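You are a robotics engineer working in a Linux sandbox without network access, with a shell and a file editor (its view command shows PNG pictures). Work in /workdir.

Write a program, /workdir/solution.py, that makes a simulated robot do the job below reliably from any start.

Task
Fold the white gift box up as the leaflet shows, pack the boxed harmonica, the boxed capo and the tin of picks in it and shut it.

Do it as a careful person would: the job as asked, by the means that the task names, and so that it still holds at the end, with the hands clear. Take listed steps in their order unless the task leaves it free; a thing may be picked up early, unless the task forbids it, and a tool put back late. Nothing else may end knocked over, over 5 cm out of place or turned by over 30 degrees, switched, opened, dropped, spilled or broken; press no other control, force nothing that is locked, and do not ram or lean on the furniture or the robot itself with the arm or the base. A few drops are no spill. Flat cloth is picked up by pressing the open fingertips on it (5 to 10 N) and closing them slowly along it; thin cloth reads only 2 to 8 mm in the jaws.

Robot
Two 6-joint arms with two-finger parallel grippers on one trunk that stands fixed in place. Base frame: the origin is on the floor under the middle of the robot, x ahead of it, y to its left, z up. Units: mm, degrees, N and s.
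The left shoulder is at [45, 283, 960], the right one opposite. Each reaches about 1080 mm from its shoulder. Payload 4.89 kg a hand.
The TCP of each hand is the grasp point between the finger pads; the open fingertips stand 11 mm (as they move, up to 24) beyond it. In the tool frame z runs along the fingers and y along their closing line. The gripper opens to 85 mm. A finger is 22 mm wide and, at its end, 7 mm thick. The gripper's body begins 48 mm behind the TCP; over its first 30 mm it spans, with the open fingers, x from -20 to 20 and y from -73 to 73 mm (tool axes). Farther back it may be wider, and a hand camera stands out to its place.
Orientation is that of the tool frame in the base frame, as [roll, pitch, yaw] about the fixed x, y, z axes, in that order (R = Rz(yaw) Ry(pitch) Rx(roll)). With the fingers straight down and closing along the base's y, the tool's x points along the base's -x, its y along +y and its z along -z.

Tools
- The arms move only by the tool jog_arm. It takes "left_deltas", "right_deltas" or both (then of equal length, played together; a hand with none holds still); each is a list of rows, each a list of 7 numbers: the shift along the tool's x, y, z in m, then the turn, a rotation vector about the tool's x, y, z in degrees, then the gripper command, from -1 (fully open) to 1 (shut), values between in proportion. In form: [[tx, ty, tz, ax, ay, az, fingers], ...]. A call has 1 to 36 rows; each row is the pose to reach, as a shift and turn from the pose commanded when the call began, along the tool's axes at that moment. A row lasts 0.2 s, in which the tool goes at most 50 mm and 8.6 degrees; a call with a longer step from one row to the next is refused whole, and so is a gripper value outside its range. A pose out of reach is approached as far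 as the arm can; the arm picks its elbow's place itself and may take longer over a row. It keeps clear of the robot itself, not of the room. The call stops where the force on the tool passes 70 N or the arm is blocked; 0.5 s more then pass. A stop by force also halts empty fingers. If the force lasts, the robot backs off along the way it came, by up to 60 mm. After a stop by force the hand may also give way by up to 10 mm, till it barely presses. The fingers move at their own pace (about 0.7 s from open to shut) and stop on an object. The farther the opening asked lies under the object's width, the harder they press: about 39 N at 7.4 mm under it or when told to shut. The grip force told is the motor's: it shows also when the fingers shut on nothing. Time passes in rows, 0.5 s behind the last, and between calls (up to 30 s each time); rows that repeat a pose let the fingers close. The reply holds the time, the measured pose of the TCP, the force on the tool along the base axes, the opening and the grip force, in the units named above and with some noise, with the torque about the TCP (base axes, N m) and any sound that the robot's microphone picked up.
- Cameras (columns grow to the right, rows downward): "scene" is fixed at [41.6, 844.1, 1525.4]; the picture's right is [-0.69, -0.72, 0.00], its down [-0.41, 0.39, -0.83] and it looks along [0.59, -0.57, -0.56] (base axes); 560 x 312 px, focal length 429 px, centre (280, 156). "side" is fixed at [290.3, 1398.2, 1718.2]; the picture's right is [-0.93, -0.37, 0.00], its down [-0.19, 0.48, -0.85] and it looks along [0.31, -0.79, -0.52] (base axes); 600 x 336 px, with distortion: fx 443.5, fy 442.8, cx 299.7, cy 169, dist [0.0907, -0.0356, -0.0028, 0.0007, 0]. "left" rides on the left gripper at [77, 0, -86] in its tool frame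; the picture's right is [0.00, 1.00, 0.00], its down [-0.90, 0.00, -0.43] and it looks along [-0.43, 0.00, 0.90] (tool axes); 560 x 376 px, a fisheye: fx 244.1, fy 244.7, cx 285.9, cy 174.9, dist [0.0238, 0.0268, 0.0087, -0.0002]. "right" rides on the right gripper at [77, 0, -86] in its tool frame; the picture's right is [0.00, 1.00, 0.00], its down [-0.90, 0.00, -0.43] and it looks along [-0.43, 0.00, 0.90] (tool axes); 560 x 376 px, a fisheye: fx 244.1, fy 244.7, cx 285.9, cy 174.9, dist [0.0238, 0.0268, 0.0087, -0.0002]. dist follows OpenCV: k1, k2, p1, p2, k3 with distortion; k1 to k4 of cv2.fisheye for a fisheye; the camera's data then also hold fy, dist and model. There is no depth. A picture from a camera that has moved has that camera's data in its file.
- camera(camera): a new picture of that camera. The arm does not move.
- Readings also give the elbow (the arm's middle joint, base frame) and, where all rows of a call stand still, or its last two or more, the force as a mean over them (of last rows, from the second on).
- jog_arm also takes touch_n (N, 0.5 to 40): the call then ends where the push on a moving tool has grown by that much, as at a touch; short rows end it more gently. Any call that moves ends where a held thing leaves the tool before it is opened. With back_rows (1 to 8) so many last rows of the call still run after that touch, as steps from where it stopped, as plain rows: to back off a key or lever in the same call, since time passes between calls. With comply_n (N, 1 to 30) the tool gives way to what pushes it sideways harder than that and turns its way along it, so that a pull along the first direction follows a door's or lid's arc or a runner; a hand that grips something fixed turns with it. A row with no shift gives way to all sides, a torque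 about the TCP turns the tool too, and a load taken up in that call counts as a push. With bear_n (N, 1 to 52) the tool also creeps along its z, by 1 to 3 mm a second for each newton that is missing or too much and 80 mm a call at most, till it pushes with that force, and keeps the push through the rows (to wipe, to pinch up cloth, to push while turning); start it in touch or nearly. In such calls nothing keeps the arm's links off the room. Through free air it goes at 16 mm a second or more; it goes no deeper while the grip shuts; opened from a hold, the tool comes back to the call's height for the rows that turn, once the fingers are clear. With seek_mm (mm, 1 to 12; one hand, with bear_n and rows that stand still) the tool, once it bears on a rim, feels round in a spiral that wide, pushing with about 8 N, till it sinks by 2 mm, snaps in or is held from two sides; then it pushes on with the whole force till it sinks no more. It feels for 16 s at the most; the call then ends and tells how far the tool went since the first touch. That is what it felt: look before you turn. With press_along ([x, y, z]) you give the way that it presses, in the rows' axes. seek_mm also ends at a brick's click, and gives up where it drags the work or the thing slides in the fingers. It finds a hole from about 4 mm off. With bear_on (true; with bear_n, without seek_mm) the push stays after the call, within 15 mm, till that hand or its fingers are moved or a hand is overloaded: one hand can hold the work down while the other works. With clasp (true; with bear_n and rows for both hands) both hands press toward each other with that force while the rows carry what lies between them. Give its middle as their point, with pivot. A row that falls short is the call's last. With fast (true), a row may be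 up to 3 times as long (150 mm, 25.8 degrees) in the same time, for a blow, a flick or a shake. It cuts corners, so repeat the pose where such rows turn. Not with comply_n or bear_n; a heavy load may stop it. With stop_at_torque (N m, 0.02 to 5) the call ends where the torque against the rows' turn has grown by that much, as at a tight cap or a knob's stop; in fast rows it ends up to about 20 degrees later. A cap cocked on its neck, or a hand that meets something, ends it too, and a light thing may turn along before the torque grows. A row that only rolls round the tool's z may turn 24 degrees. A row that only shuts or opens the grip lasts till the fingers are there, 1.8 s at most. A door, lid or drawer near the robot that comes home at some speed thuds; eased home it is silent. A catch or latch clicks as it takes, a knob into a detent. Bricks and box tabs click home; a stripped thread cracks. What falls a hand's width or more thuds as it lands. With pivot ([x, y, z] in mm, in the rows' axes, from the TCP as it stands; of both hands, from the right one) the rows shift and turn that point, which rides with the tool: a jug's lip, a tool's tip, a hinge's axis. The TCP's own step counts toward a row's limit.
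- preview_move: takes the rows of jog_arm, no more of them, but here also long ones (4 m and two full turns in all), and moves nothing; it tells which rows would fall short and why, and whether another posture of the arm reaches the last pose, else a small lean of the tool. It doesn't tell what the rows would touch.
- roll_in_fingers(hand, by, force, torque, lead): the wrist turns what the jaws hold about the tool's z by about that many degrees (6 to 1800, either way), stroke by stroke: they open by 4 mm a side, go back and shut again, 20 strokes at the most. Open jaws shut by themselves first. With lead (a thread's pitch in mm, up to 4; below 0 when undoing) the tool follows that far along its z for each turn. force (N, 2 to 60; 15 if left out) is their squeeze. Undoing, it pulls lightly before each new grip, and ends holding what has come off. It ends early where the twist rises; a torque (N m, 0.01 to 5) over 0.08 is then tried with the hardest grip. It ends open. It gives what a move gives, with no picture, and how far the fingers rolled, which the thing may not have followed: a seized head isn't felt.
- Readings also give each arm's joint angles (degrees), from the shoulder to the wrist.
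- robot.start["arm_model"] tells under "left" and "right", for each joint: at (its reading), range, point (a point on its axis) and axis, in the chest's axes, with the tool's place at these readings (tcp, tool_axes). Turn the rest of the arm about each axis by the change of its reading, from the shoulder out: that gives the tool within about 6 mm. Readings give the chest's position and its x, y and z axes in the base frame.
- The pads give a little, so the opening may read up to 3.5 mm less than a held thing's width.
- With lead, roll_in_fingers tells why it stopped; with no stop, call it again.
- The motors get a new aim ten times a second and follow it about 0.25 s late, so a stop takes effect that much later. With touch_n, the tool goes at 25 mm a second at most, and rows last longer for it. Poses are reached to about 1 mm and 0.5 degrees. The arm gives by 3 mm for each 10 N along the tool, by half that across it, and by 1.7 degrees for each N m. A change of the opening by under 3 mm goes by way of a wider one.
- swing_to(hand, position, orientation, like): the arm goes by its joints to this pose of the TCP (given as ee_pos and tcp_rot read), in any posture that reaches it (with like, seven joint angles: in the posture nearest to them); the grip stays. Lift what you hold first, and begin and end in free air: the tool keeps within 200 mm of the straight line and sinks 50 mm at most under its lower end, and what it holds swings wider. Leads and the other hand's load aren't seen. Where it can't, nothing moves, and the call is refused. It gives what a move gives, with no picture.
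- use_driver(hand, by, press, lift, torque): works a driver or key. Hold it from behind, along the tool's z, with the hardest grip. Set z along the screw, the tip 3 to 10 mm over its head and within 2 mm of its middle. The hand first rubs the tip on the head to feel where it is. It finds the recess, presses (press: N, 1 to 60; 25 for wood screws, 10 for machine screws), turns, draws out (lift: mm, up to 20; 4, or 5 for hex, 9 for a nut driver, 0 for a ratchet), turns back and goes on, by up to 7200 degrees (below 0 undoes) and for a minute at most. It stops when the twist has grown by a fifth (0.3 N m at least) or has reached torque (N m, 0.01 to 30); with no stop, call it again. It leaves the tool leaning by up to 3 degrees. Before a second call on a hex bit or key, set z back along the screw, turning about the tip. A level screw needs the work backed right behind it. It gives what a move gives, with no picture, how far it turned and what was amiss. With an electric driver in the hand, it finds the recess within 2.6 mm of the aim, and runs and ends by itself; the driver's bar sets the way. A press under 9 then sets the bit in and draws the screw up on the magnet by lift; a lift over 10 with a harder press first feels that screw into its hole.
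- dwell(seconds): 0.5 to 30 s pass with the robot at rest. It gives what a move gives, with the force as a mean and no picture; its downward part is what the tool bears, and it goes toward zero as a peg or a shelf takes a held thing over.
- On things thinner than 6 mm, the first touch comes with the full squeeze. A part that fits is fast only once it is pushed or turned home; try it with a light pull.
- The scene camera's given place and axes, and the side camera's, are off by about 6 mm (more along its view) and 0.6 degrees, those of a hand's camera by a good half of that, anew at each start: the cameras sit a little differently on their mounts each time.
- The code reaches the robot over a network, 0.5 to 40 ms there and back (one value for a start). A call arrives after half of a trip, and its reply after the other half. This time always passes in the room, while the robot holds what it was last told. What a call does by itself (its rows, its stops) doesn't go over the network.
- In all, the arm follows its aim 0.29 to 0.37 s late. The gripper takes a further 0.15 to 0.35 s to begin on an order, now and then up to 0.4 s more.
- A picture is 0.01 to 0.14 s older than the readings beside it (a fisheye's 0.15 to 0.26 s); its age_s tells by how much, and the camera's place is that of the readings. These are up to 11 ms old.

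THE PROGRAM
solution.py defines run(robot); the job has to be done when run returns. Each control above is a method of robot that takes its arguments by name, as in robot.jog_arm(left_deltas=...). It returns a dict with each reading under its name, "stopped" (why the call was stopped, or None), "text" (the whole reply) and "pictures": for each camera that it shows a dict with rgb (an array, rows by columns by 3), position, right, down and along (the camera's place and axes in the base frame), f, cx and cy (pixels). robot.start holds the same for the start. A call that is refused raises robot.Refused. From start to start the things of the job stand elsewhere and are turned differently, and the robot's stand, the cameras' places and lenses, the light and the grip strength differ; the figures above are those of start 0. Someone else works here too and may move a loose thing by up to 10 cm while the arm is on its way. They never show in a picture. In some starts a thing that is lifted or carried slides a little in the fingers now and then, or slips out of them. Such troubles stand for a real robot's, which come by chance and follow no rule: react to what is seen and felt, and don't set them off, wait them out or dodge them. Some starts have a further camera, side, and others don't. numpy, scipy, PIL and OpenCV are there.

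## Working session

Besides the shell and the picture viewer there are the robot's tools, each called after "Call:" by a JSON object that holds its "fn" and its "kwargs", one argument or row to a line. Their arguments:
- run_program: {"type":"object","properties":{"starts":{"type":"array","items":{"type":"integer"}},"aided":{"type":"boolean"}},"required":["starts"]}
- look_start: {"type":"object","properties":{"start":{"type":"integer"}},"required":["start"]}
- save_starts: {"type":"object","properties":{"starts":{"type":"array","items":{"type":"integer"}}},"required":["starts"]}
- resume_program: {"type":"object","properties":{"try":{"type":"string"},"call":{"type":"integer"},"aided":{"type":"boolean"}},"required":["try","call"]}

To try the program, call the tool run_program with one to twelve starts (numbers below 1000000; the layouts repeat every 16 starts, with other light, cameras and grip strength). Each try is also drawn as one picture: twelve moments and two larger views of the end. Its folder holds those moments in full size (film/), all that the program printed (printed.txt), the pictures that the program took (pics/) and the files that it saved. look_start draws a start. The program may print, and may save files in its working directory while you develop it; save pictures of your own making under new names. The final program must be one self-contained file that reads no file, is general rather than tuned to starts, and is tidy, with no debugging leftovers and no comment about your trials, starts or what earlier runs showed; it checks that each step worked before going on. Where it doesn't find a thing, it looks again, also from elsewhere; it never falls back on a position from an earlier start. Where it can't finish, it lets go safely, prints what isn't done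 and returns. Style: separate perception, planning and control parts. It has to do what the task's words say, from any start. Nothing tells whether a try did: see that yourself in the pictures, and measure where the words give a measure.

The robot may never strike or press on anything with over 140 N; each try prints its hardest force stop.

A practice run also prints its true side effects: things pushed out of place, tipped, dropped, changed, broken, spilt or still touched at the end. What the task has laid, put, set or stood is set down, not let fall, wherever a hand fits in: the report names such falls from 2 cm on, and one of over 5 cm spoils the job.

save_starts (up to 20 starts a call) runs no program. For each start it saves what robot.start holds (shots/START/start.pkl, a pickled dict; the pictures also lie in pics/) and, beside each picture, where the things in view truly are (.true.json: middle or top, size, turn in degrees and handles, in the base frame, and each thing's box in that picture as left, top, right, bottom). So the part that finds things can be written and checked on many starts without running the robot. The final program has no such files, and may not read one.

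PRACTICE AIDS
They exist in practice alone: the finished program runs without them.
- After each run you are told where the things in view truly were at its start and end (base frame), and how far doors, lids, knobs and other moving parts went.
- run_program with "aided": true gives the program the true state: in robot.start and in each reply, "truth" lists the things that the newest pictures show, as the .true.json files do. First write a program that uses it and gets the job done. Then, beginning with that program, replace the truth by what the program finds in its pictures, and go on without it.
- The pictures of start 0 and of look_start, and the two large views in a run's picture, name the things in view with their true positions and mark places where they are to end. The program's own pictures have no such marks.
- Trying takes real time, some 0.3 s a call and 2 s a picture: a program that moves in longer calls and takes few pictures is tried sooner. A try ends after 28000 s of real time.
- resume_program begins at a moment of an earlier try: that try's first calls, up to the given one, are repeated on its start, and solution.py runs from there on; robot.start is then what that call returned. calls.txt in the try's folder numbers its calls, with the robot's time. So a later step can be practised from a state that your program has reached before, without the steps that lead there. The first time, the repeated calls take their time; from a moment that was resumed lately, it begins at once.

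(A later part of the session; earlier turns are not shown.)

```bash
cd /workdir; for s in 3 11 14; do echo "#### $s"; awk '/== 8/,/== 9/' runs/048_start$s/log.txt | cut -c1-150 | sed -e 's/ fbe=.*//' ; done
```

```text
#### 3
== 8 packing
  #209 541.8 r [ -2.3 -24.8  41.1] F[-0.1 -0.6 -1.2] w0
  #210 544.0 r [  0.8 -60.6 160.9] F[-0.6 -0.6  0.5] w85
LOOK #212 (672.5 -53.9 0.2) err(0.5 0.1 0.2) 487/0.65 bw=27/? f=73/65
  #213 546.4 r [   1.3 -189.1  159.2] F[ 0.3 -0.4  0.2] w85
  #214 548.2 l [ 18.9 392.2 108.7] F[-0.1 -0.1  0.1] w85
ITEM #215 tin of picks (677.5 382.1 14) (44, 44, 17) fit 0.9 true [([678.0, 381.0, 748.0], 14.0, 0)]
  #216 550.1 l [  6.1 436.7  40.9] F[-0.2  0.3  0.2] w62
ITEM #217 tin of picks (678.4 380.4 -76) (44, 44, 17) fit 1.8 true [([678.0, 381.0, 748.0], 14.0, 0)]
  #218 552.5 l [  5.6 435.5   3.8] F[ 0.4 -0.1 -0.2] w62
  #219 554.5 l [  5.6 435.5   4. ] F[ 0.1  0.1 -0.1] w44
  #220 559.5 l [20.3 46.4 74.6] F[-0.2  0.4 -0.8] w44
  #221 563.1 l [22.3 46.5  6.8] F[ 0.3 -0.6  2.3] w44 stopped in row 2 (left hand): TOUCH
  #222 564.6 l [22.2 46.5  6.7] F[-0.   0.2  0.1] w57
  #223 565.6 l [22.2 46.5  6.8] F[-0.1  0.1 -0.1] w57
  #224 569.2 l [ -0.1 328.4 175.6] F[-0.2  0.8  0.3] w85
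  #225 571.3 r [  1.6 -59.1 160.6] F[0.1 0.5 0. ] w85
LOOK #227 (672.6 -53.7 0.2) err(0.6 0.3 0.2) 430/0.64 bw=28/? f=72/65
ITEM #228 tin of picks None true [([694.0, -9.0, 751.0], 0.0, 0)]
  #229 575.1 l [  0.  472.1 201.9] F[ 0.2  0.1 -0.1] w85
ITEM #230 tin of picks None true [([694.0, -9.0, 751.0], 0.0, 0)]
  #231 578.6 r [  3.   34.7 199.5] F[-0.2  0.2 -0. ] w85
ITEM #232 tin of picks (696.0 -9.3 -0) (44, 44, 17) fit 2.6 true [([694.0, -9.0, 751.0], 0.0, 0)]
  #233 582.1 r [   1.  -188.2  159.1] F[-0.2 -0.2  0.2] w85
  #234 584.5 l [156.7 371.2 110. ] F[-0.3  0.1 -1.1] w85
ITEM #235 harmonica (784.0 319.0 90) (31, 105, 21) fit 0.7 true [([786.0, 318.0, 750.0], -90.0, 0)]
  #236 586.4 l [109.9 372.1  46.6] F[-0.9  0.6  0.7] w49
ITEM #237 harmonica (784.4 319.1 90) (31, 105, 21) fit 0.7 true [([786.0, 318.0, 750.0], -90.0, 0)]
  #238 589.0 l [110.8 370.8   5.2] F[ 0.1 -0.8  0.3] w49
  #239 590.7 l [110.8 370.9   5.3] F[0.3 0.1 0.2] w31
  #240 592.6 l [107.8 370.3 154.8] F[ 0.2 -0.   0.7] w0 stopped in row 7 (left hand): the held thing left the tool
  #241 594.2 l [108.  370.  154.6] F[ 0.  -0.   0.2] w44
  #242 597.6 l [  1.  330.3 175.7] F[-0.3  0.   0.1] w85
  #243 599.7 r [  0.2 -56.2 160.1] F[0.1 0.6 0.3] w85
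LOOK #245 (672.6 -54.1 0.1) err(0.6 -0.1 0.1) 436/0.66 bw=28/29 f=70/65
ITEM #246 harmonica None true [([781.0, 318.0, 750.0], -90.0, 0)]
  #247 603.5 l [  2.1 473.2 200.4] F[-0.   0.1  0.3] w85
ITEM #248 harmonica (781.1 317.8 -89) (31, 105, 21) fit 0.8 true [([781.0, 318.0, 750.0], -90.0, 0)]
  #249 605.7 r [   0.9 -192.1  159.1] F[-0.1 -0.7 -0.2] w85
  #250 608.1 l [155.2 371.2 110.1] F[-0.1  0.2  0.2] w85
ITEM #251 harmonica (779.8 318.8 -90) (31, 105, 21) fit 0.5 true [([781.0, 318.0, 750.0], -90.0, 0)]
  #252 610.0 l [109.3 373.3  44.8] F[-0.5 -0.5 -0.1] w49
ITEM #253 harmonica (780.0 319.0 -90) (31, 105, 21) fit 0.5 true [([781.0, 318.0, 750.0], -90.0, 0)]
  #254 612.5 l [109.  372.4   4.5] F[ 0.3 -0.5 -0.5] w49
  #255 614.0 l [109.  372.4   4.7] F[-0.1  0.1  0.2] w31
  #256 620.7 l [-28.4   1.4  75. ] F[-0.7 -0.3 -0.6] w31
  #257 624.3 l [-27.6   0.1   7.9] F[ 0.3 -0.1  0.6] w31 stopped in row 2 (left hand): TOUCH
  #258 625.7 l [-27.7   0.1   7.9] F[-0.1 -0.2  0.1] w43
  #259 626.7 l [-27.6   0.1   7.9] F[0.1 0.1 0.3] w43
  #260 630.6 l [  1.1 331.1 178.4] F[ 0.2  0.8 -0.2] w85
  #261 632.6 r [  0.4 -63.1 158.9] F[0.1 0.6 0.2] w85
LOOK #263 (672.8 -54.0 0.2) err(0.8 -0.0 0.2) 447/0.68 bw=28/29 f=69/65
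ITEM #264 harmonica (644.5 -53.5 -0) (31, 105, 21) fit 1.0 true [([645.0, -54.0, 753.0], -180.0, 0)]
  #265 635.2 r [ -38.  -244.2  110.9] F[-0.1 -0.8 -0.2] w85
ITEM #266 capo (643.0 -340.8 12) (36, 75, 18) fit 0.5 true [([643.0, -340.0, 749.0], 12.0, 0)]
  #267 637.1 r [ -29.7 -287.1   43.8] F[ 0.8 -0.8  1. ] w54
ITEM #268 capo (643.0 -340.3 12) (36, 75, 18) fit 0.6 true [([643.0, -340.0, 749.0], 12.0, 0)]
  #269 639.7 r [ -30.3 -285.8    4.7] F[-0.1  0.2  0.8] w54
  #270 641.7 r [ -30.3 -285.8    4.8] F[-0.2  0.2 -0. ] w36
  #271 644.9 r [ 24.8 -30.2  76.1] F[ 0.3 -0.3 -0.4] w36
  #272 648.6 r [ 26.9 -29.4   7.9] F[-0.5 -0.3  1.6] w36 stopped in row 2 (right hand): TOUCH
  #273 650.0 r [ 26.4 -29.2   6.2] F[-0.1 -0.   0.8] w48
  #274 651.0 r [ 26.3 -29.2   6.2] F[ 0.1 -0.   0.1] w48
  #275 653.1 r [ -0.4 -60.  157.6] F[-0.7 -0.3  0.1] w85
LOOK #277 (672.8 -54.2 0.2) err(0.8 -0.2 0.2) 456/0.69 bw=28/29 f=67/65
ITEM #278 capo (699.8 -82.3 1) (36, 75, 18) fit 1.7 true [([700.0, -83.0, 752.0], 0.0, 0)]
== 9 shutting the lid
#### 11
== 8 packing
  #213 605.9 r [  0.3 -25.8  39.2] F[ 0.3  0.2 -1.2] w0
  #214 608.1 r [ -0.4 -60.3 163. ] F[-0.3 -0.5  0.3] w86
LOOK #216 (722.2 -77.0 -0.6) err(0.2 0.0 0.4) 553/0.71 bw=27/? f=74/64
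  #217 610.4 r [  -0.4 -189.6  158.7] F[-0.  -0.8  0. ] w86
  #218 613.8 l [-15.1 452.5 109. ] F[-0.8  0.7  0.3] w85
ITEM #219 tin of picks (666.6 381.9 82) (44, 44, 17) fit 1.2 true [([667.0, 381.0, 748.0], 171.0, 0)]
  #220 615.6 l [-59.  459.9  39.9] F[-0.3 -0.1 -1.1] w62
ITEM #221 tin of picks (667.3 381.6 81) (44, 44, 17) fit 1.3 true [([667.0, 381.0, 748.0], 171.0, 0)]
  #222 617.9 l [-60.8 458.8   1.1] F[ 0.  -0.1  0.3] w62
  #223 620.1 l [-60.7 458.8   1.3] F[ 0.1  0.  -0. ] w44
  #224 625.5 l [18.1 46.3 74.4] F[ 0.2  0.4 -0.7] w44
  #225 629.0 l [17.3 47.3  4.5] F[-0.8 -0.1 -0.2] w44
  #226 630.2 l [17.4 47.2  4.5] F[-0.   0.1  0. ] w56
  #227 631.2 l [17.4 47.2  4.5] F[-0.4  0.3 -0.2] w56
  #228 634.8 l [ -0.1 329.6 173.1] F[-0.2  0.5  0.1] w85
  #229 636.8 r [ -2.2 -57.4 162.2] F[ 0.2  0.6 -0.2] w86
LOOK #231 (722.5 -77.3 -0.6) err(0.5 -0.3 0.4) 500/0.69 bw=27/? f=73/64
ITEM #232 tin of picks (741.0 -27.7 0) (44, 44, 17) fit 3.1 true [([740.0, -31.0, 751.0], 90.0, 0)]
  #233 639.1 r [  -0.  -194.8  159.7] F[-0.1 -0.7  0.2] w86
  #234 642.4 l [179.4 458.1 111. ] F[ 0.9 -0.2 -0.1] w85
ITEM #235 harmonica (862.2 390.1 73) (31, 105, 21) fit 0.8 true [([863.0, 390.0, 750.0], -107.0, 0)]
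  #236 644.2 l [134.8 472.   47.8] F[ 0.4 -0.7  0.8] w50
ITEM #237 harmonica (862.7 390.3 72) (31, 105, 21) fit 0.9 true [([863.0, 390.0, 750.0], -107.0, 0)]
  #238 646.8 l [135.2 467.5   2.7] F[-0.3  0.1  0.3] w50
  #239 648.4 l [135.2 467.5   2.7] F[0.2 0.3 0.1] w31
  #240 650.4 l [135.6 466.6 157.9] F[-0.1  0.4 -0.3] w0 stopped in row 8 (left hand): the held thing left the tool
  #241 652.0 l [136.  466.9 157.7] F[-0.1 -0.1  0.2] w43
  #242 655.0 l [  1.7 331.4 171. ] F[-0.5 -0.4 -0.2] w85
  #243 657.0 r [  0.  -57.  159.6] F[-0.4  0.6  0.1] w86
LOOK #245 (722.4 -77.2 -0.6) err(0.4 -0.2 0.4) 525/0.73 bw=27/? f=71/64
ITEM #246 harmonica None true [([863.0, 389.0, 750.0], -107.0, 0)]
  #247 660.7 l [ -6.  498.1 201.8] F[ 0.1  0.4 -0.1] w85
ITEM #248 harmonica (864.2 388.1 73) (31, 105, 21) fit 1.6 true [([863.0, 389.0, 750.0], -107.0, 0)]
  #249 662.8 r [  -4.1 -189.9  157.7] F[-0.1 -0.7 -0.1] w86
  #250 665.2 l [177.2 454.2 108.9] F[ 0.8 -0.1 -0.1] w85
ITEM #251 harmonica (862.7 389.3 73) (31, 105, 21) fit 1.0 true [([863.0, 389.0, 750.0], -107.0, 0)]
  #252 667.1 l [132.7 464.2  47.3] F[-0.4 -0.5  0.2] w50
ITEM #253 harmonica (862.9 389.3 73) (31, 105, 21) fit 0.9 true [([863.0, 389.0, 750.0], -107.0, 0)]
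  #254 669.7 l [136.  469.    6.4] F[0.4 0.1 0.7] w50
  #255 671.3 l [136.  468.8   6.6] F[-0.1 -0.3  0.2] w31
  #256 677.1 l [-28.5   2.1  76.8] F[-1.  -0.2 -1.6] w31
  #257 680.7 l [-24.6   1.    9.5] F[0.9 0.4 1.2] w31 stopped in row 2 (left hand): TOUCH
  #258 682.1 l [-24.6   1.    9.5] F[0.  0.1 0.1] w43
  #259 683.1 l [-24.6   1.    9.6] F[-0.2  0.2  0.1] w43
  #260 686.9 l [  3.3 328.9 176.6] F[ 0.1  0.7 -0.1] w85
  #261 688.9 r [  1.5 -58.5 160.2] F[-0.1  0.7  0.4] w86
LOOK #263 (722.4 -77.1 -0.6) err(0.4 -0.1 -0.6) 527/0.71 bw=28/29 f=71/64
ITEM #264 harmonica (698.2 -76.1 -1) (31, 105, 21) fit 0.7 true [([698.0, -76.0, 753.0], 180.0, 0)]
  #265 691.7 r [  56.4 -271.8  108.7] F[ 0.1 -0.5  0.2] w86
ITEM #266 capo (762.8 -394.4 -16) (36, 75, 18) fit 0.6 true [([763.0, -394.0, 749.0], -16.0, 0)]
  #267 693.6 r [  43.7 -316.2   42.8] F[-0.2 -0.3  0.5] w54
ITEM #268 capo (763.3 -395.2 -16) (36, 75, 18) fit 0.6 true [([763.0, -394.0, 749.0], -16.0, 0)]
  #269 696.1 r [  42.8 -317.3    3.1] F[ 0.  -0.5 -0.1] w54
  #270 698.3 r [  42.8 -317.2    3.2] F[ 0.1 -0.   0.2] w36
  #271 701.8 r [ 23.  -28.2  75.1] F[ 0.2 -0.1  0.2] w36
  #272 705.6 r [ 22.9 -28.2   6.2] F[ 0.4  0.6 -0.2] w36 stopped in row 2 (right hand): TOUCH
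  #273 707.0 r [ 22.9 -28.2   6.2] F[0.  0.1 0.1] w48
  #274 708.0 r [ 22.9 -28.2   6.2] F[-0.1 -0.1  0.3] w48
  #275 710.0 r [  2.4 -60.9 156.8] F[-0.8 -0.3  0.2] w85
LOOK #277 (722.5 -77.0 -0.6) err(0.5 0.0 -0.6) 519/0.71 bw=28/29 f=69/64
ITEM #278 capo (745.1 -105.1 -1) (36, 75, 18) fit 1.2 true [([745.0, -105.0, 752.0], -1.0, 0)]
== 9 shutting the lid
#### 14
== 8 packing
  #198 528.9 r [  1.1 -25.1  40.9] F[-0.6 -0.6 -0.1] w0
  #199 531.1 r [  0.3 -60.  159.9] F[-0.1 -0.4  0.1] w85
LOOK #201 (726.7 -77.5 -0.1) err(0.7 0.5 -0.1) 507/0.72 bw=28/? f=73/66
  #202 533.5 r [   0.2 -189.7  159.8] F[-0.2 -0.6  0.1] w85
  #203 535.9 l [121.3 425.9 110.2] F[-0.6 -1.1 -0.1] w85
ITEM #204 tin of picks (855.7 391.0 -12) (44, 44, 17) fit 0.6 true [([855.0, 390.0, 748.0], 78.0, 0)]
  #205 537.7 l [126.7 469.8  42.7] F[ 0.5  0.3 -0.6] w62
ITEM #206 tin of picks (855.8 390.0 78) (44, 44, 17) fit 1.5 true [([855.0, 390.0, 748.0], 78.0, 0)]
  #207 540.2 l [126.5 469.7   4.2] F[-0.4 -0.2  0. ] w62
  #208 542.2 l [126.5 469.8   4.3] F[ 0.1 -0.1  0.1] w44
  #209 548.5 l [18.7 46.2 73.7] F[-0.1 -0.4 -0.9] w44
  #210 552.1 l [18.  46.9  7.5] F[ 0.6 -0.7 -0.3] w44 stopped in row 2 (left hand): TOUCH
  #211 553.5 l [18.  46.9  7.5] F[0.1 0.  0. ] w57
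  #212 554.5 l [18.  46.9  7.5] F[-0.1  0.   0.2] w57
  #213 559.0 l [ -0.1 329.5 177.5] F[ 0.   0.4 -0.1] w85
  #214 561.0 r [  0.6 -58.9 160.2] F[ 0.1  0.7 -0.3] w85
LOOK #216 (727.0 -77.4 -0.1) err(1.0 0.6 -0.1) 466/0.74 bw=28/? f=72/66
ITEM #217 tin of picks (744.9 -29.8 0) (44, 44, 17) fit 3.2 true [([745.0, -32.0, 751.0], 90.0, 0)]
  #218 563.5 r [  -0.2 -189.5  159.6] F[-0.3 -0.7 -0.1] w85
  #219 567.5 l [306.2 467.3 111. ] F[-0.7 -0.  -0.4] w85
ITEM #220 harmonica (987.1 382.0 -80) (31, 105, 21) fit 0.8 true [([987.0, 381.0, 750.0], 101.0, 0)]
  #221 569.4 l [258.2 459.8  47.1] F[-0.1  0.7 -0.5] w49
ITEM #222 harmonica (986.9 380.7 -80) (31, 105, 21) fit 1.1 true [([972.0, 337.0, 750.0], 98.0, 0)]
  #223 572.0 l [258.1 459.7   6.3] F[-0.6  0.3  0.6] w49
  #224 573.9 l [258.1 459.7   6.2] F[-0.1  0.1 -0.1] w0
  #225 575.7 l [258.1 459.7   6.2] F[ 0.  -0.  -0.1] w55
  #226 578.3 l [302.6 467.4 110.3] F[ 1.6 -0.3  0.3] w85
ITEM #227 harmonica None true [([965.0, 320.0, 750.0], 97.0, 0)]
  #228 581.5 l [ -2.5 495.9 202.1] F[-1.  -0.1 -0.1] w85
ITEM #229 harmonica (969.0 317.4 -83) (31, 105, 21) fit 1.3 true [([965.0, 320.0, 750.0], 97.0, 0)]
  #230 584.6 l [282.4 424.7 111.5] F[ 0.4  0.8 -0.6] w85
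ITEM #231 harmonica (965.4 320.5 -83) (31, 105, 21) fit 0.6 true [([965.0, 320.0, 750.0], 97.0, 0)]
  #232 586.5 l [238.  396.9  46.8] F[ 0.8 -0.3 -0.1] w49
ITEM #233 harmonica (965.9 319.9 -84) (31, 105, 21) fit 0.9 true [([965.0, 320.0, 750.0], 97.0, 0)]
  #234 589.1 l [237.9 398.    5.7] F[-0.2 -0.3 -0.6] w49
  #235 590.8 l [237.9 398.    5.9] F[0.1 0.1 0.1] w31
  #236 592.8 l [236.7 397.4 171.3] F[ 0.2 -0.1 -0.4] w0 stopped in row 8 (left hand): the held thing left the tool
  #237 594.4 l [237.1 396.  172. ] F[-0.1 -0.   0. ] w43
  #238 598.0 l [  0.  329.7 177.4] F[-0.7  0.1 -0.4] w85
  #239 600.1 r [ -1.  -59.7 160.3] F[-0.1  0.9 -0. ] w85
LOOK #241 (726.8 -77.7 -0.1) err(0.8 0.3 -0.1) 460/0.73 bw=28/29 f=72/66
ITEM #242 harmonica None true [([965.0, 320.0, 750.0], 97.0, 0)]
  #243 603.9 l [  0.1 496.5 199.6] F[0.1 0.4 0. ] w85
ITEM #244 harmonica (969.0 318.1 -83) (31, 105, 21) fit 1.2 true [([965.0, 320.0, 750.0], 97.0, 0)]
  #245 606.0 r [   0.  -188.8  160.5] F[-0.5 -0.7  0.4] w85
  #246 609.0 l [287.7 400.4 110.5] F[ 0.3 -0.1 -0.3] w85
ITEM #247 harmonica (965.5 320.6 -84) (31, 105, 21) fit 0.9 true [([965.0, 320.0, 750.0], 97.0, 0)]
  #248 611.0 l [239.5 397.8  46.5] F[-0.1  0.7  0.4] w48
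ITEM #249 harmonica (965.5 320.9 -84) (31, 105, 21) fit 1.0 true [([965.0, 320.0, 750.0], 97.0, 0)]
  #250 613.6 l [240.  397.9   4.7] F[-0.9 -0.4  0.6] w48
  #251 615.2 l [239.9 397.9   4.6] F[-0.1  0.1  0. ] w31
  #252 621.2 l [-26.5  -0.2  75.4] F[ 0.1 -1.  -0.7] w31
  #253 624.9 l [-25.6  -1.3   7.9] F[-0.5  0.5 -0.3] w31 stopped in row 2 (left hand): TOUCH
  #254 626.3 l [-25.6  -1.3   7.9] F[ 0.1 -0.3 -0.1] w44
  #255 627.4 l [-25.6  -1.3   7.9] F[ 0.3 -0.2 -0. ] w44
  #256 631.2 l [ -0.9 330.  176.5] F[-0.4  0.6 -0.2] w85
  #257 633.2 r [  0.8 -58.7 160.4] F[-0.   0.6 -0. ] w85
LOOK #259 (726.8 -77.5 -0.1) err(0.8 0.5 -0.1) 461/0.74 bw=28/29 f=71/66
ITEM #260 harmonica (701.3 -76.5 -0) (31, 105, 21) fit 1.1 true [([701.0, -77.0, 753.0], 0.0, 0)]
  #261 636.7 r [  14. -287.  110.] F[-0.2 -0.9 -0.1] w85
ITEM #262 capo (696.3 -381.4 -71) (36, 75, 18) fit 0.5 true [([697.0, -381.0, 749.0], -71.0, 0)]
  #263 638.6 r [ -30.5 -302.9   42.6] F[ 0.  -0.2 -1.1] w54
ITEM #264 capo (696.4 -382.0 -71) (36, 75, 18) fit 0.7 true [([697.0, -381.0, 749.0], -71.0, 0)]
  #265 641.1 r [ -30.6 -302.8    3.6] F[ 0.6 -0.2 -0.2] w54
  #266 642.8 r [ -30.6 -302.9    3.8] F[-0.1  0.   0.2] w36
  #267 646.2 r [ 24.5 -25.   75.9] F[ 0.5  0.  -0.3] w36
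  #268 650.0 r [ 24.6 -26.1   7.1] F[-0.3  0.4 -0.2] w36 stopped in row 2 (right hand): TOUCH
  #269 651.4 r [ 24.6 -26.1   7.2] F[-0.  0. -0.] w48
  #270 652.4 r [ 24.6 -26.    7.2] F[0. 0. 0.] w48
  #271 654.4 r [ -0.8 -59.8 158.3] F[-0.1 -0.3  0.2] w85
LOOK #273 (726.8 -77.7 -0.1) err(-0.2 0.3 -0.1) 463/0.77 bw=28/29 f=70/66
ITEM #274 capo (751.6 -103.0 0) (36, 75, 18) fit 0.8 true [([752.0, -103.0, 752.0], 0.0, 0)]
== 9 shutting the lid
```

```bash
cd /workdir && awk '/== 2/,/== 3/' runs/048_start11/log.txt | cut -c1-150
```

```text
== 2 the sides
  #53 86.2 r [-146.8   -2.7  -14.4] F[-1.1 -0.7 -0.2] w0
  #54 91.2 r [-53.2  -1.7  23.5] F[-13.9  -1.5  12.8] w0
  #57 154.7 r [-106.4   -2.6   33.4] F[-0.   1.1 -0.1] w0
  #58 158.3 r [  0.  -58.4 158.5] F[ 0.3  0.1 -0.2] w85
LOOK #59 (719.2 -78.9 -0.3) err(0.2 -0.9 -0.3) 250/0.87 nbe=-17/-25 nfe=-17/-25 ns=90/90
  #60 162.4 r [145.3  -1.2   9.4] F[-0.2  0.4 -0.1] w0
  #61 164.0 r [149.    1.4   0.6] F[ 0.8 -0.3  0.6] w0 stopped in row 4 (right hand): TOUCH
  #62 165.4 r [144.1  -0.    3. ] F[14.6  3.1  0.1] w0
  #63 166.8 r [143.5  -0.4   5.7] F[16.8  2.2  0.2] w0
  #64 168.2 r [142.8  -0.6   8.8] F[13.4  1.8 -0.4] w0
  #65 169.6 r [142.   -0.4  12.8] F[11.5 -0.8 -1.2] w0
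  #66 171.0 r [140.1  -0.4  18.5] F[14.3 -0.6  0. ] w0
  #67 172.4 r [137.8  -0.5  23.9] F[15.3 -0.6  2.2] w0
  #68 173.8 r [135.   -0.5  28.8] F[14.2 -0.6  3.5] w0
  #69 175.2 r [130.5  -0.4  34.7] F[12.3 -2.1  4.4] w0
  #70 176.6 r [125.6  -0.3  40.1] F[11.1 -3.9  6.2] w0
  #71 177.6 r [154.7   2.   12. ] F[1.1 0.3 1. ] w0
  #72 182.6 r [57.9  1.  28. ] F[ 4.3  1.  10.3] w0
  #75 246.0 r [115.6  -0.6  36.6] F[-0.3 -0.  -0.3] w0
  #76 249.6 r [  2.6 -60.3 160.1] F[-0.5 -0.1  0.1] w85
LOOK #77 (717.8 -79.1 -0.8) err(-0.2 -0.1 0.2) 281/0.83 fbe=-17/-8 ffe=-17/-8 fs=85/85 nbe=-17/-25 nfe=-17/-25 ns=90/90
  #78 253.8 r [142.2   0.3  29.9] F[-0.1 -0.1  0.2] w0
  #79 257.8 r [57.1  0.5 27.3] F[ 3.8  0.9 10.1] w0
  #82 321.4 r [116.1  -0.6  37.1] F[ 0.  -0.3  0.2] w0
  #83 325.0 r [  0.  -59.8 162.6] F[-0.2 -0.3  0.2] w85
LOOK #84 (718.0 -79.1 -1.0) err(-0.0 -0.1 0.0) 257/0.74 fbe=-17/-12 ffe=-16/-12 fs=90/87 nbe=-17/-25 nfe=-17/-25 ns=91/90
== 3 the front ears
```

```bash
cd /workdir && cat dev/parts/20_seeing.py; ls runs/048_start3/pics | sed -n 1,200p | grep png | tr '\n' ' '; cat dev/mm.py
```

```text
# ---------------------------------------------------------------------------- perception

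TABLE_HEIGHTS = range(680, 821, 20)
BLOOM = 0.6  # pixels by which white card looks wider than it is
MOUNT_SPREAD = vec(3.5, 3.5, 3.5, 0.4, 0.4, 0.4)


class Picture:
    """A picture of a hand's fisheye camera."""

    def __init__(self, hand, data):
        self.hand = hand
        self.rgb = np.asarray(data["rgb"], np.float32)
        self.light = self.rgb.mean(axis=2)
        self.focal, self.centre, self.bend = vec(data["f"], data["fy"]), vec(data["cx"], data["cy"]), vec(*data["dist"])
        self.given = vec(*data["position"]), np.column_stack([data["right"], data["down"], data["along"]])
        self.position, self.axes = self.given
        self.cast = np.ones(3, np.float32)

    def set_mount(self, mount):
        """Correct the camera's given pose by a shift and a turn in its own axes."""
        position, axes = self.given
        self.position, self.axes = position + axes @ mount[:3], axes @ turn(mount[3:])

    def project(self, points):
        local = (np.asarray(points) - self.position) @ self.axes
        radius = np.hypot(local[..., 0], local[..., 1]) + 1e-9
        angle = np.arctan2(radius, local[..., 2])
        bent = angle * np.polyval([*self.bend[::-1], 1], np.minimum(angle, 1.3) ** 2)
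        return self.centre + self.focal * local[..., :2] * (bent / radius)[..., None]

    def on_level(self, pixels, height):
        """The points at this height that the pixels show."""
        lens = np.array([[self.focal[0], 0, self.centre[0]], [0, self.focal[1], self.centre[1]], [0, 0, 1]])
        flat = cv2.fisheye.undistortPoints(np.reshape(pixels, (-1, 1, 2)).astype(float), lens, self.bend)
        rays = np.column_stack([flat[:, 0], np.ones(len(flat))]) @ self.axes.T
        return self.position + rays * ((height - self.position[2]) / rays[:, 2])[:, None]


def sampled(image, pixels):
    """The image at a grid of pixels, black outside of it."""
    pixels = pixels.astype(np.float32)
    return cv2.remap(image, pixels[..., 0], pixels[..., 1], cv2.INTER_LINEAR)


def level_grid(xs, ys, height):
    return np.stack([*np.meshgrid(xs, ys, indexing="ij"), np.full((len(xs), len(ys)), height)], axis=-1)


class Blank:
    """The flat blank as a map of its panels and as points along their rims."""

    CORNER = vec(-150, -220)

    def __init__(self):
        self.map = np.full((590, 300), -1, np.int16)
        for number, panel in enumerate(PANELS.values()):
            cv2.fillPoly(self.map, [np.round((panel.outline - self.CORNER) * 16).astype(np.int32)], number, shift=4)
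        rims = [(number, *rim) for number, panel in enumerate(PANELS.values()) for rim in self._rim(panel)]
        self.panel, self.point, self.outward = map(np.array, zip(*rims))
        beyond = self.point[:, None] + self.outward[:, None] * vec(2, 4, 7)[:, None]
        self.is_cut = (self.panel_at(beyond) < 0).all(axis=1)

    def panel_at(self, points):
        """The number of the panel at each point, or -1."""
        cells = np.round(np.clip(points[..., :2] - self.CORNER, 0, (299, 589))).astype(int)
        return self.map[cells[..., 1], cells[..., 0]]

    @staticmethod
    def _rim(panel):
        corners = np.array([(*corner, 0) for corner in panel.outline], float)
        following = np.roll(corners, -1, axis=0)
        winding = np.sign(np.cross(corners, following)[:, 2].sum())
        for start, end in zip(corners, following):
            length = np.linalg.norm(end - start)
            along, count = (end - start) / length, int((length - 2) // 5)
            for place in length / 2 + 5 * (np.arange(count) - (count - 1) / 2):
                yield start + place * along, winding * np.cross(along, UP)


BLANK = Blank()


def find_blank(pictures, heights=TABLE_HEIGHTS):
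    """The frame of the flat blank to within a few mm, by sliding its shape over the table."""
    cell, half = 6, 52
    xs, ys = np.arange(150, 1450, cell), np.arange(-800, 800, cell)
    offsets = level_grid(*[np.arange(-half, half + 1) * cell] * 2, 0)
    shapes = {}
    for yaw in range(-180, 180, 4):
        inside = (BLANK.panel_at(Frame(yaw=yaw).from_base(offsets) + MIDDLE) >= 0).astype(np.float32)
        outer = cv2.dilate(inside, np.ones((5, 5))) - inside
        inner = inside - cv2.erode(inside, np.ones((5, 5)))
        shapes[yaw] = (inner / inner.sum() + inside / inside.sum()) / 2 - outer / outer.sum()
    best_score, best = 0.45, None
    for height in heights:
        lights = np.array([sampled(p.light, p.project(level_grid(xs, ys, height))) for p in pictures])
        white = np.clip((lights / np.percentile(lights, 99) - 0.55) / 0.25, 0, 1)
        white = (white.sum(axis=0) / np.maximum((lights > 50).sum(axis=0), 1)).astype(np.float32)
        for yaw, shape in shapes.items():
            _, score, _, (column, row) = cv2.minMaxLoc(cv2.matchTemplate(white, shape, cv2.TM_CCORR))
            if score > best_score:
                origin = Frame(xs[row + half], ys[column + half], height, yaw).to_base(-MIDDLE)
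                best_score, best = score, Frame(*origin, yaw)
    return best


class Edges:
    """The rims of a box that a picture should show.

    Card that faces up is lighter than standing card or the table. So each rim has a polarity:
    1 where the light falls across it, -1 where it rises, 0 where only the colour may change.
    """

    def __init__(self, box, picture, names=PANELS):
        self.picture = picture
        rotations, shifts = box.placements()
        eyes = np.einsum("pij,pi->pj", rotations, box.frame.from_base(picture.position) - shifts)
        faces = np.vstack([rotations[:, :, 2] * np.sign(eyes[:, 2:]), np.zeros(3)])  # the last is the background
        chosen = np.flatnonzero(np.isin(BLANK.panel, [list(PANELS).index(name) for name in names]))
        panel, outward, is_cut = BLANK.panel[chosen], BLANK.outward[chosen], BLANK.is_cut[chosen]
        sight = unit(eyes[panel] - BLANK.point[chosen])
        to_face = np.outer(np.sign(sight[:, 2]), UP) * CARD / 2
        aside = unit(np.cross(np.cross(UP, outward), sight)) * np.sign(sight[:, 2:])

        def first_met(points):
            """The first other panel on the line of sight through each point, and whether it lies before the point."""
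            ends = np.einsum("pij,pni->pnj", rotations, box.place(panel, points) - shifts[:, None])
            share = eyes[:, 2:] / (eyes[:, 2:] - ends[..., 2] + 1e-9)
            numbers = np.arange(len(PANELS))[:, None]
            met = BLANK.panel_at(eyes[:, None] + share[..., None] * (ends - eyes[:, None])) == numbers
            share = np.where(met & (share > 0) & (numbers != panel), share, np.inf)
            return np.where(np.isinf(share.min(axis=0)), -1, share.argmin(axis=0)), share.min(axis=0) < 0.99

        rim = BLANK.point[chosen] + to_face
        hidden = first_met(rim - 3 * outward - aside)[1]
        next_to, beyond = (first_met(rim + distance * aside)[0] for distance in (3, 6))
        contrast = np.maximum(faces[panel, 2], 0) - np.maximum(faces[beyond, 2], 0)
        polarity = np.sign(contrast) * (np.abs(contrast) > 0.45)
        shows_cut = (sight * outward).sum(axis=1) > 0
        rim -= 2 * to_face * (shows_cut & is_cut & (polarity < 1))[:, None]
        in_corner = ~is_cut & (beyond >= 0) & (sight[:, 2] > 0)
        rim += 3 * outward * (in_corner * np.where(polarity > 0, -1, 0))[:, None]
        distinct = (next_to == beyond) & ((faces[panel] * faces[beyond]).sum(axis=1) < 0.8)
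        keep = ~hidden & distinct & (np.abs(sight[:, 2]) > 0.1) & ~(in_corner & (polarity < 1))
        self.panel, self.flat, self.polarity = panel[keep], rim[keep], polarity[keep]
        self.weight = np.where(in_corner | (polarity == 0), 0.25, 0.5)[keep]
        self.start = self.pixels(box)
        along = self.pixels(box, np.cross(outward[keep], UP)) - self.start
        across = unit(along[:, ::-1] * (1, -1))
        self.across = across * np.sign((across * (self.pixels(box, aside[keep]) - self.start)).sum(axis=1))[:, None]

    def pixels(self, box, offset=0):
        return self.picture.project(box.frame.to_base(box.place(self.panel, self.flat + offset)))

    def steepness(self, reach):
        """The offsets in pixels across the rims, and how sharply the picture changes at each; 0 on the black hands."""
        offsets = np.arange(-reach - 4, reach + 4.1, 0.5)
        if not len(self.panel):
            return offsets[8:-8], np.zeros((0, len(offsets) - 16))
        colours = sampled(self.picture.rgb, self.start[:, None] + self.across[:, None] * offsets[:, None])
        light, polarity = colours.mean(axis=2), self.polarity[:, None]
        fall, tint = (-4 * gaussian_filter1d(channel, 1.6, axis=1, order=1)[:, 8:-8]
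                      for channel in (light, colours[..., 0] - colours[..., 2]))
        sides = np.array([np.maximum(light[:, :-16], light[:, 4:-12]), np.minimum(light[:, 12:-4], light[:, 16:])])
        plausible = (sides.min(axis=0) > np.maximum(0.2 * sides.max(axis=0), 36)) & (sides.max(axis=0) > 55 + 35 * np.abs(polarity))
        change = np.where(polarity == 0, np.hypot(fall, 1.5 * tint), polarity * fall)
        return offsets[8:-8], plausible * (np.maximum(change, 0) / (light.max(axis=1, keepdims=True) + 20) + 1e-3)

    def search(self, reach):
        """Find each rim in the picture, within this many pixels."""
        offsets, steep = self.steepness(reach + 0.5)
        offsets, before, peak, after = offsets[1:-1], steep[:, :-2], steep[:, 1:-1], steep[:, 2:]
        is_peak = (peak > 0.06) & (peak >= before) & (peak >= after) & (np.minimum(before, after) > 0)
        merit = is_peak * (np.minimum(peak, 0.25) * (1 - 0.5 * (offsets / reach) ** 2) + 0.3 * peak)
        best = np.arange(len(merit)), merit.argmax(axis=1)
        self.found, self.in_view = is_peak[best], (peak > 0).any(axis=1)
        self.offset = (offsets + 0.25 * (after - before) / np.maximum(2 * peak - before - after, 1e-6))[best]
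        return self

    def misses(self, box, bloom):
        """How many pixels the found rims lie outside of those of this box."""
        return (self.offset - bloom * self.polarity - ((self.pixels(box) - self.start) * self.across).sum(axis=1))[self.found]


@dataclass
class Fit:
    """A box as fitted, the number of rim points that it meets, and their share of those in view."""

    box: Box
    met: int
    share: float

    @property
    def is_good(self):
        return self.met >= 70 and self.share >= 0.45


def fit_edges(pictures, model, spread, reaches, names=PANELS):
    """Fit model(values) -> box to the pictures; the values are expected within about spread of zero."""
    spread = np.append(spread, 0.25)
    values = np.zeros(len(spread))
    for reach in reaches:
        box = model(values[:-1])
        edges = [Edges(box, picture, names).search(reach) for picture in pictures]
        weights = np.concatenate([rims.weight[rims.found] for rims in edges])

        def misses(trial):
            box = model(trial[:-1])
            return np.concatenate([rims.misses(box, BLOOM + trial[-1]) for rims in edges])

        def cost(trial):
            off = misses(trial) / (0.25 + reach / 8)
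            return np.concatenate([weights * np.sign(off) * np.sqrt(np.log1p(off ** 2)), trial / spread])

        values = least_squares(cost, values, x_scale=spread, max_nfev=15).x
    met = int((np.abs(misses(values)) < 1.2).sum())
    return Fit(model(values[:-1]), met, met / (sum(rims.in_view.sum() for rims in edges) + 1))


def calibrate(pictures, frame, height_spread):
    """Find the flat blank exactly, and with it how the two cameras sit on their hands."""
    mounts = {}

    def model(values):
        mounts.update(zip(HANDS, values[4:].reshape(2, 6)))
        for picture in pictures:
            picture.set_mount(mounts[picture.hand])
        return Box(frame.moved(*values[:4]))

    return fit_edges(pictures, model, [10, 10, 3, height_spread, *MOUNT_SPREAD, *MOUNT_SPREAD], (14, 10, 6, 3, 2)), mounts


def search_frame(box, pictures, names, span):
    """The box, moved by up to span to where its rims best part white from dark."""
    steps = np.linspace(-span, span, 2 * int(span / 6) + 1)
    shifts = level_grid(steps, steps, 0).reshape(-1, 1, 3)
    edges = [Edges(box, picture, names) for picture in pictures]
    best_score, best = -np.inf, box
    for yaw in np.linspace(-span / 4, span / 4, 2 * int(span / 12) + 1):
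        frame, score = box.frame.moved(yaw=yaw), np.zeros(len(shifts))
        for rims in (rims for rims in edges if len(rims.panel)):
            pixels = rims.picture.project(frame.to_base(box.place(rims.panel, rims.flat)) + shifts)
            inside, outside = (sampled(rims.picture.light, pixels + way * 4 * rims.across) for way in (-1, 1))
            fall = rims.polarity * (inside - outside) / (np.maximum(inside, outside) + 1)
            score += np.where(fall < 0.78, np.clip(fall, 0, 0.3), 0).sum(axis=1)
        if score.max() > best_score:
            best_score, best = score.max(), Box(frame.moved(*shifts[score.argmax(), 0, :2]), box.angles)
    return best


def lit_area(box, picture):
    """A picture of how far the card that the camera would see faces up."""
    rotations, shifts = box.placements()
    points = box.place(BLANK.panel, BLANK.point)
    pixels = np.round(picture.project(box.frame.to_base(points))).astype(np.int32)
    eye = box.frame.from_base(picture.position)
    lit = np.zeros(picture.light.shape, np.float32)
    for number in sorted(range(len(PANELS)), key=lambda number: points[BLANK.panel == number, 2].mean()):
        normal = rotations[number, :, 2]
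        facing_up = normal[2] * np.sign(normal @ (eye - shifts[number]))
        cv2.fillPoly(lit, [pixels[BLANK.panel == number]], float(np.clip(2 * facing_up - 0.6, 0, 1)))
    return lit


def search_angles(box, pictures, ranges, names):
    """The box with the creases at the angles that best explain the light areas and the named panels' rims."""
    whiteness = [np.clip((picture.light / np.percentile(picture.light, 98) - 0.56) / 0.12, -1, 1) * (picture.light > 40)
                 for picture in pictures]

    def score(candidate):
        steep = np.concatenate([Edges(candidate, picture, names).steepness(1.5)[1].max(axis=1) for picture in pictures])
        areas = sum((lit_area(candidate, picture) * white).sum() for picture, white in zip(pictures, whiteness))
        return np.clip(steep, 0, 0.2).sum() / (len(steep) + 15) + areas / 8000

    def best_of(choices):
        return max((box.with_angles(dict(zip(ranges, angles))) for angles in product(*choices)), key=score)

    step = 2 if len(ranges) == 1 else 5
    box = best_of(np.arange(low, high + 1, step) for low, high in ranges.values())
    return best_of(box.angles[name] + np.arange(1 - step, step) for name in ranges)


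def track_box(box, pictures, ranges, span=0):
    """Find the box anew. The creases in ranges may lie anywhere in theirs; the others have moved little."""
    def refined(box, creases, reaches, names):
        def model(values):
            angles = {name: box.angles[name] + change for name, change in zip(creases, values[3:])}
            return Box(box.frame.moved(*values[:3]), {**box.angles, **angles})

        return fit_edges(pictures, model, [4, 4, 1.5] + [2] * len(creases), reaches, names)

    carried = [name for name in PANELS if set(ranges) & set(lineage(name))]
    steady = [name for name in PANELS if name not in carried]
    if span:
        box = search_frame(box, pictures, steady, span)
    box = refined(box, [], (9, 5), steady).box
    if ranges:
        box = search_angles(box, pictures, ranges, carried)
    return refined(box, sorted({*box.loose_creases(), *ranges}), (5, 3, 2), PANELS)


def colour_cast(pictures, blank):
    """The tint that a camera gives to the grey table around the blank."""
    points = blank.frame.to_base((BLANK.point + 25 * BLANK.outward)[BLANK.is_cut])
    colours = np.concatenate([sampled(picture.rgb, picture.project(points[None]))[0] for picture in pictures])
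    colours = colours[colours.mean(axis=1) > 50]
    return np.median(colours / colours.mean(axis=1, keepdims=True), axis=0) if len(colours) else np.ones(3, np.float32)


class Table:
    """Where the table top is bare, and where its near edge runs."""

    CELL = 4
    XS, YS = np.arange(400, 1200, CELL), np.arange(-700, 700, CELL)

    def __init__(self, pictures, blank):
        self.height = blank.frame.z
        self.grid = grid = level_grid(self.XS, self.YS, self.height)
        covered = (BLANK.panel_at(blank.frame.from_base(grid)) >= 0).astype(np.uint8)
        around = (cv2.dilate(covered, np.ones((31, 31))) > cv2.dilate(covered, np.ones((7, 7)))) & (grid[..., 0] > blank.frame.x)
        bare_votes, other_votes = np.zeros((2, *covered.shape))
        for picture in pictures:
            colours = cv2.blur(sampled(picture.rgb, picture.project(grid)), (2, 2))
            light = colours.mean(axis=2)
            tint = colours / (light[..., None] + 1)
            steep = picture.position[2] - self.height > 0.6 * np.linalg.norm(grid - picture.position, axis=2)
            shown = cv2.erode(((light > 42) & steep).astype(np.uint8), np.ones((3, 3))) > 0
            if (around & shown).sum() > 300:
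                bare = np.linalg.norm(tint - np.median(tint[around & shown], axis=0), axis=2) < 0.09
                bare &= light < 1.45 * np.median(light[around & shown])
                bare_votes += bare & shown
                other_votes += ~bare & shown
        self.bare = bare_votes > 0.4 * other_votes
        self.other = (other_votes > 0) & ~self.bare & (covered == 0)

    def near_edge(self):
        """The x of the edge that faces the robot, or None."""
        starts = [self.XS[row] - self.CELL / 2
                  for bare, other in zip(self.bare.T, self.other.T) for row in range(6, len(bare) - 8)
                  if bare[row:row + 8].all() and other[row - 6:row].all() and not bare[:row].sum() > 10]
        return float(np.median(starts)) if len(starts) > 20 else None

    def things_besides(self, sightings, edge):
        """Points of the table that are taken by anything but the blank and these items."""
        other = cv2.morphologyEx(self.other.astype(np.uint8), cv2.MORPH_OPEN, np.ones((5, 5))) > 0
        return self.grid[other & ~self._under(sightings, 20) & (self.grid[..., 0] > edge + 10)]

    def room_without(self, gone, added):
        """A function that tells how far points are from anything but bare table, after some items have moved."""
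        bare = (self.bare | self._under(gone, 12)) & ~self._under(added, 0)
        room = cv2.distanceTransform(bare.astype(np.uint8), cv2.DIST_L2, 5) * self.CELL

        def room_at(points):
            cells = np.clip((points - self.grid[0, 0])[:, :2] / self.CELL, 0, np.subtract(room.shape, 1))
            return room[tuple(np.round(cells).astype(int).T)]

        return room_at

    def forget(self, sighting):
        self.bare |= self._under([sighting], 12)

    def _under(self, sightings, margin):
        under = np.zeros_like(self.bare)
        for sighting in sightings:
            under |= (np.abs(sighting.frame.from_base(self.grid)[..., :2]) < vec(*sighting.size[:2]) / 2 + margin).all(axis=2)
        return under


@dataclass
class Sighting:
    """An item as it lies: the middle of its foot, its width, length and height, and how well that fits."""

    frame: Frame
    size: tuple
    misfit: float = 0.0

    def corners(self):
        return self.frame.to_base(np.array(list(np.ndindex(2, 2, 2))) * self.size - vec(*self.size[:2], 0) / 2)


def coloured_patches(picture, item):
    """The outlines of the patches that have the item's colour."""
    colours = cv2.GaussianBlur(picture.rgb / picture.cast, (0, 0), 0.7)
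    hue, saturation, value = cv2.cvtColor(colours, cv2.COLOR_RGB2HSV).transpose(2, 0, 1)
    mask = (np.abs(wrap(hue - item.hue)) < item.hue_range) & (saturation * value > item.saturation * (value + 15))
    mask = cv2.morphologyEx(mask.astype(np.uint8), cv2.MORPH_CLOSE, np.ones((5, 5)))
    outlines, _ = cv2.findContours(mask, cv2.RETR_EXTERNAL, cv2.CHAIN_APPROX_SIMPLE)
    return [outline[:, 0].astype(float) for outline in outlines if cv2.contourArea(outline) > 120]


def find_item(picture, item, level):
    """The item where it lies on this level, on whichever face, or None."""
    directions = np.array([(cos(angle), sin(angle)) for angle in range(0, 360, 10)]).T
    sightings = []
    for outline in coloured_patches(picture, item):
        extent = (outline @ directions).max(axis=0) + 0.5
        for height in set(item.size):
            width, length = sorted(np.delete(item.size, item.size.index(height)).tolist())
            ground = picture.on_level(outline, level + 0.6 * height)[:, :2]
            (x, y), sides, yaw = cv2.minAreaRect(ground.astype(np.float32))
            if not (0.7 * length < max(sides) < length + 2.5 * height and 0.7 * width < min(sides) < width + 2.5 * height):
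                continue

            def misses(place):
                corners = Sighting(Frame(*place[:2], level, place[2]), (width, length, height)).corners()
                return (picture.project(corners) @ directions).max(axis=0) - extent

            fit = min((least_squares(misses, (x, y, yaw + more), loss="soft_l1") for more in (0, 90)), key=lambda fit: fit.cost)
            frame = Frame(*fit.x[:2], level, wrap(fit.x[2], 180))
            misfit = np.sqrt(np.mean(fit.fun ** 2)) * np.linalg.norm(frame.origin - picture.position) / picture.focal[0]
            sightings.append(Sighting(frame, (width, length, height), misfit * (1 if height == item.size[2] else 1.5)))
    return min((sighting for sighting in sightings if sighting.misfit < 3.3), key=lambda s: s.misfit, default=None)


def best_sighting(pictures, item, level):
    """The sighting that is nearest and fits best, or None."""
    sightings = [((1 + sighting.misfit) * np.linalg.norm(picture.position - sighting.frame.origin) ** 2, sighting)
                 for picture in pictures if (sighting := find_item(picture, item, level))]
    return min(sightings, key=lambda pair: pair[0], default=(0, None))[1]


000_left.png 000_right.png 000_scene.png 000_side.png 002_left.png 003_right.png 006_left.png 007_right.png 009_left.png 010_right.png 013_left.png 014_right.png 021_left.png 022_right.png 024_left.png 027_left.png 037_left.png 041_left.png 042_right.png 049_left.png 050_right.png 056_left.png 057_right.png 065_right.png 076_right.png 099_right.png 106_right.png 113_right.png 158_right.png 170_left.png 177_left.png 189_left.png 208_left.png 226_left.png 243_left.png 246_left.png 247_right.png 251_left.png 253_left.png 262_left.png 263_right.png 264_right.png 267_left.png 269_right.png 272_left.png 274_left.png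 281_left.png 282_right.png 283_right.png 285_left.png 289_left.png 291_left.png 300_left.png 301_right.png 302_right.png 304_right.png 306_right.png 315_left.png 316_right.png 317_right.png 348_left.png 349_right.png import sys,glob,cv2,numpy as np,os
# mm.py RUNDIRPREFIX cols scale n1 n2 ...
d=glob.glob('/workdir/runs/'+sys.argv[1])[0]; cols=int(sys.argv[2]); sc=float(sys.argv[3]); ims=[]
for n in sys.argv[4:]:
    for f in sorted(glob.glob(f'{d}/{n}.png' if '/' in n else f'{d}/pics/{n}*.png')):
        im=cv2.resize(cv2.imread(f),None,fx=sc,fy=sc,interpolation=cv2.INTER_CUBIC if sc>1 else cv2.INTER_AREA); cv2.putText(im,os.path.basename(f)[:-4],(3,14),0,0.5,(0,255,0),1); ims.append(im)
h=max(i.shape[0] for i in ims); w=max(i.shape[1] for i in ims)
ims=[cv2.copyMakeBorder(i,0,h-i.shape[0],0,w-i.shape[1],0) for i in ims]
while len(ims)%cols: ims.append(ims[0]*0)
cv2.imwrite('/workdir/v/a.png',np.vstack([np.hstack(ims[i:i+cols]) for i in range(0,len(ims),cols)]))
```

```bash
cd /workdir && cat dev/sol.py; cat runs/048_start3/pics/264_right.json | head -c 600; echo; python3 dev/mm.py 048_start3 2 1.4 264 269 283 317
```

```text
# loads the parts as a module
import glob,sys,types,pickle,json,numpy as np,cv2
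def load(upto='99'):
    src=''.join(open(f).read() for f in sorted(glob.glob('/workdir/dev/parts/*.py')) if f.split('/')[-1][:2]<=upto)
    open('/tmp/parts_mod.py','w').write(src); sys.path.insert(0,'/tmp'); sys.dont_write_bytecode=True
    import parts_mod; return parts_mod
def pic(S,png):
    c=json.load(open(png[:-4]+'.json')); c['rgb']=cv2.imread(png)[:,:,::-1]
    return S.Picture('left' if 'left' in png.split('/')[-1] else 'right',c)
def draw(S,box,p,sc=2,names=None,reach=2):
    e=S.Edges(box,p,names or S.PANELS).search(reach); im=cv2.resize(p.rgb[:,:,::-1].astype(np.uint8),None,fx=sc,fy=sc,interpolation=cv2.INTER_CUBIC)
    for q,f,o in zip(e.start,e.found,e.offset):
        cv2.circle(im,tuple(((q+.5)*sc-.5).round().astype(int).tolist()),1,(0,0,255) if not f else (0,200,0) if abs(o)<1 else (255,0,255),-1)
    return im
def sheet(ims,cols,name='a'):
    h=max(i.shape[0] for i in ims); w=max(i.shape[1] for i in ims)
    ims=[cv2.copyMakeBorder(i,0,h-i.shape[0],0,w-i.shape[1],0) for i in ims]
    while len(ims)%cols: ims.append(ims[0]*0)
    cv2.imwrite(f'/workdir/v/{name}.png',np.vstack([np.hstack(ims[i:i+cols]) for i in range(0,len(ims),cols)]))
def things(tr):
    tr=tr['things'] if isinstance(tr,dict) else tr
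    return {t['name']:t for t in tr or []}
def fits(S,run):
    """the recorded track_box calls of a run, with pictures and the true box"""
    d=glob.glob('/workdir/runs/'+run)[0]; F=pickle.load(open(d+'/fits.pkl','rb')); out=[]
    J=[(f,json.load(open(f))['position']) for f in sorted(glob.glob(d+'/pics/*.json')) if ('left' in f[-12:] or 'right' in f[-12:]) and 'true' not in f]
    at=0; last=None; full={}
    for f in F:
        if f['n']!=last:
            P=[]
            for h,pos in f['views']:
                i=next(i for i in range(at,len(J)) if h in J[i][0][-12:] and np.abs(np.subtract(J[i][1],pos)).max()<.01); at=i+1
                p=pic(S,J[i][0][:-5]+'.png'); p.set_mount(f['mounts'][h]); p.cast=f['casts'][h]; p.file=J[i][0].split('/')[-1][:-5]; P.append(p)
            last=f['n']; T=f['truth']
            full.update({n[15:].replace('left','near').replace('right','far').replace('lid wing','wing').replace('lid flap','flap'):t['now'] for n,t in T.items() if 'now' in t})
            b=T.get('white gift box'); tb=S.Box(S.Frame(*b['centre'][:2],740,b['yaw']),dict(full)) if b else None
            out.append(dict(n=f['n'],P=P,box=S.Box(S.Frame(*f['frame']),f['angles']),ranges=f['ranges'],true=tb,run=run))
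    return out
{"position": [674.8, -190.2, 1011.1], "right": [-1.0, -0.0022, 0.003], "down": [-0.0007, 0.9022, 0.4315], "along": [-0.0036, 0.4315, -0.9022], "f": 244.1, "cx": 285.9, "cy": 174.9, "fy": 244.7, "dist": [0.0238, 0.0268, 0.0087, -0.0002], "model": "fisheye", "age_s": 0.189}
```

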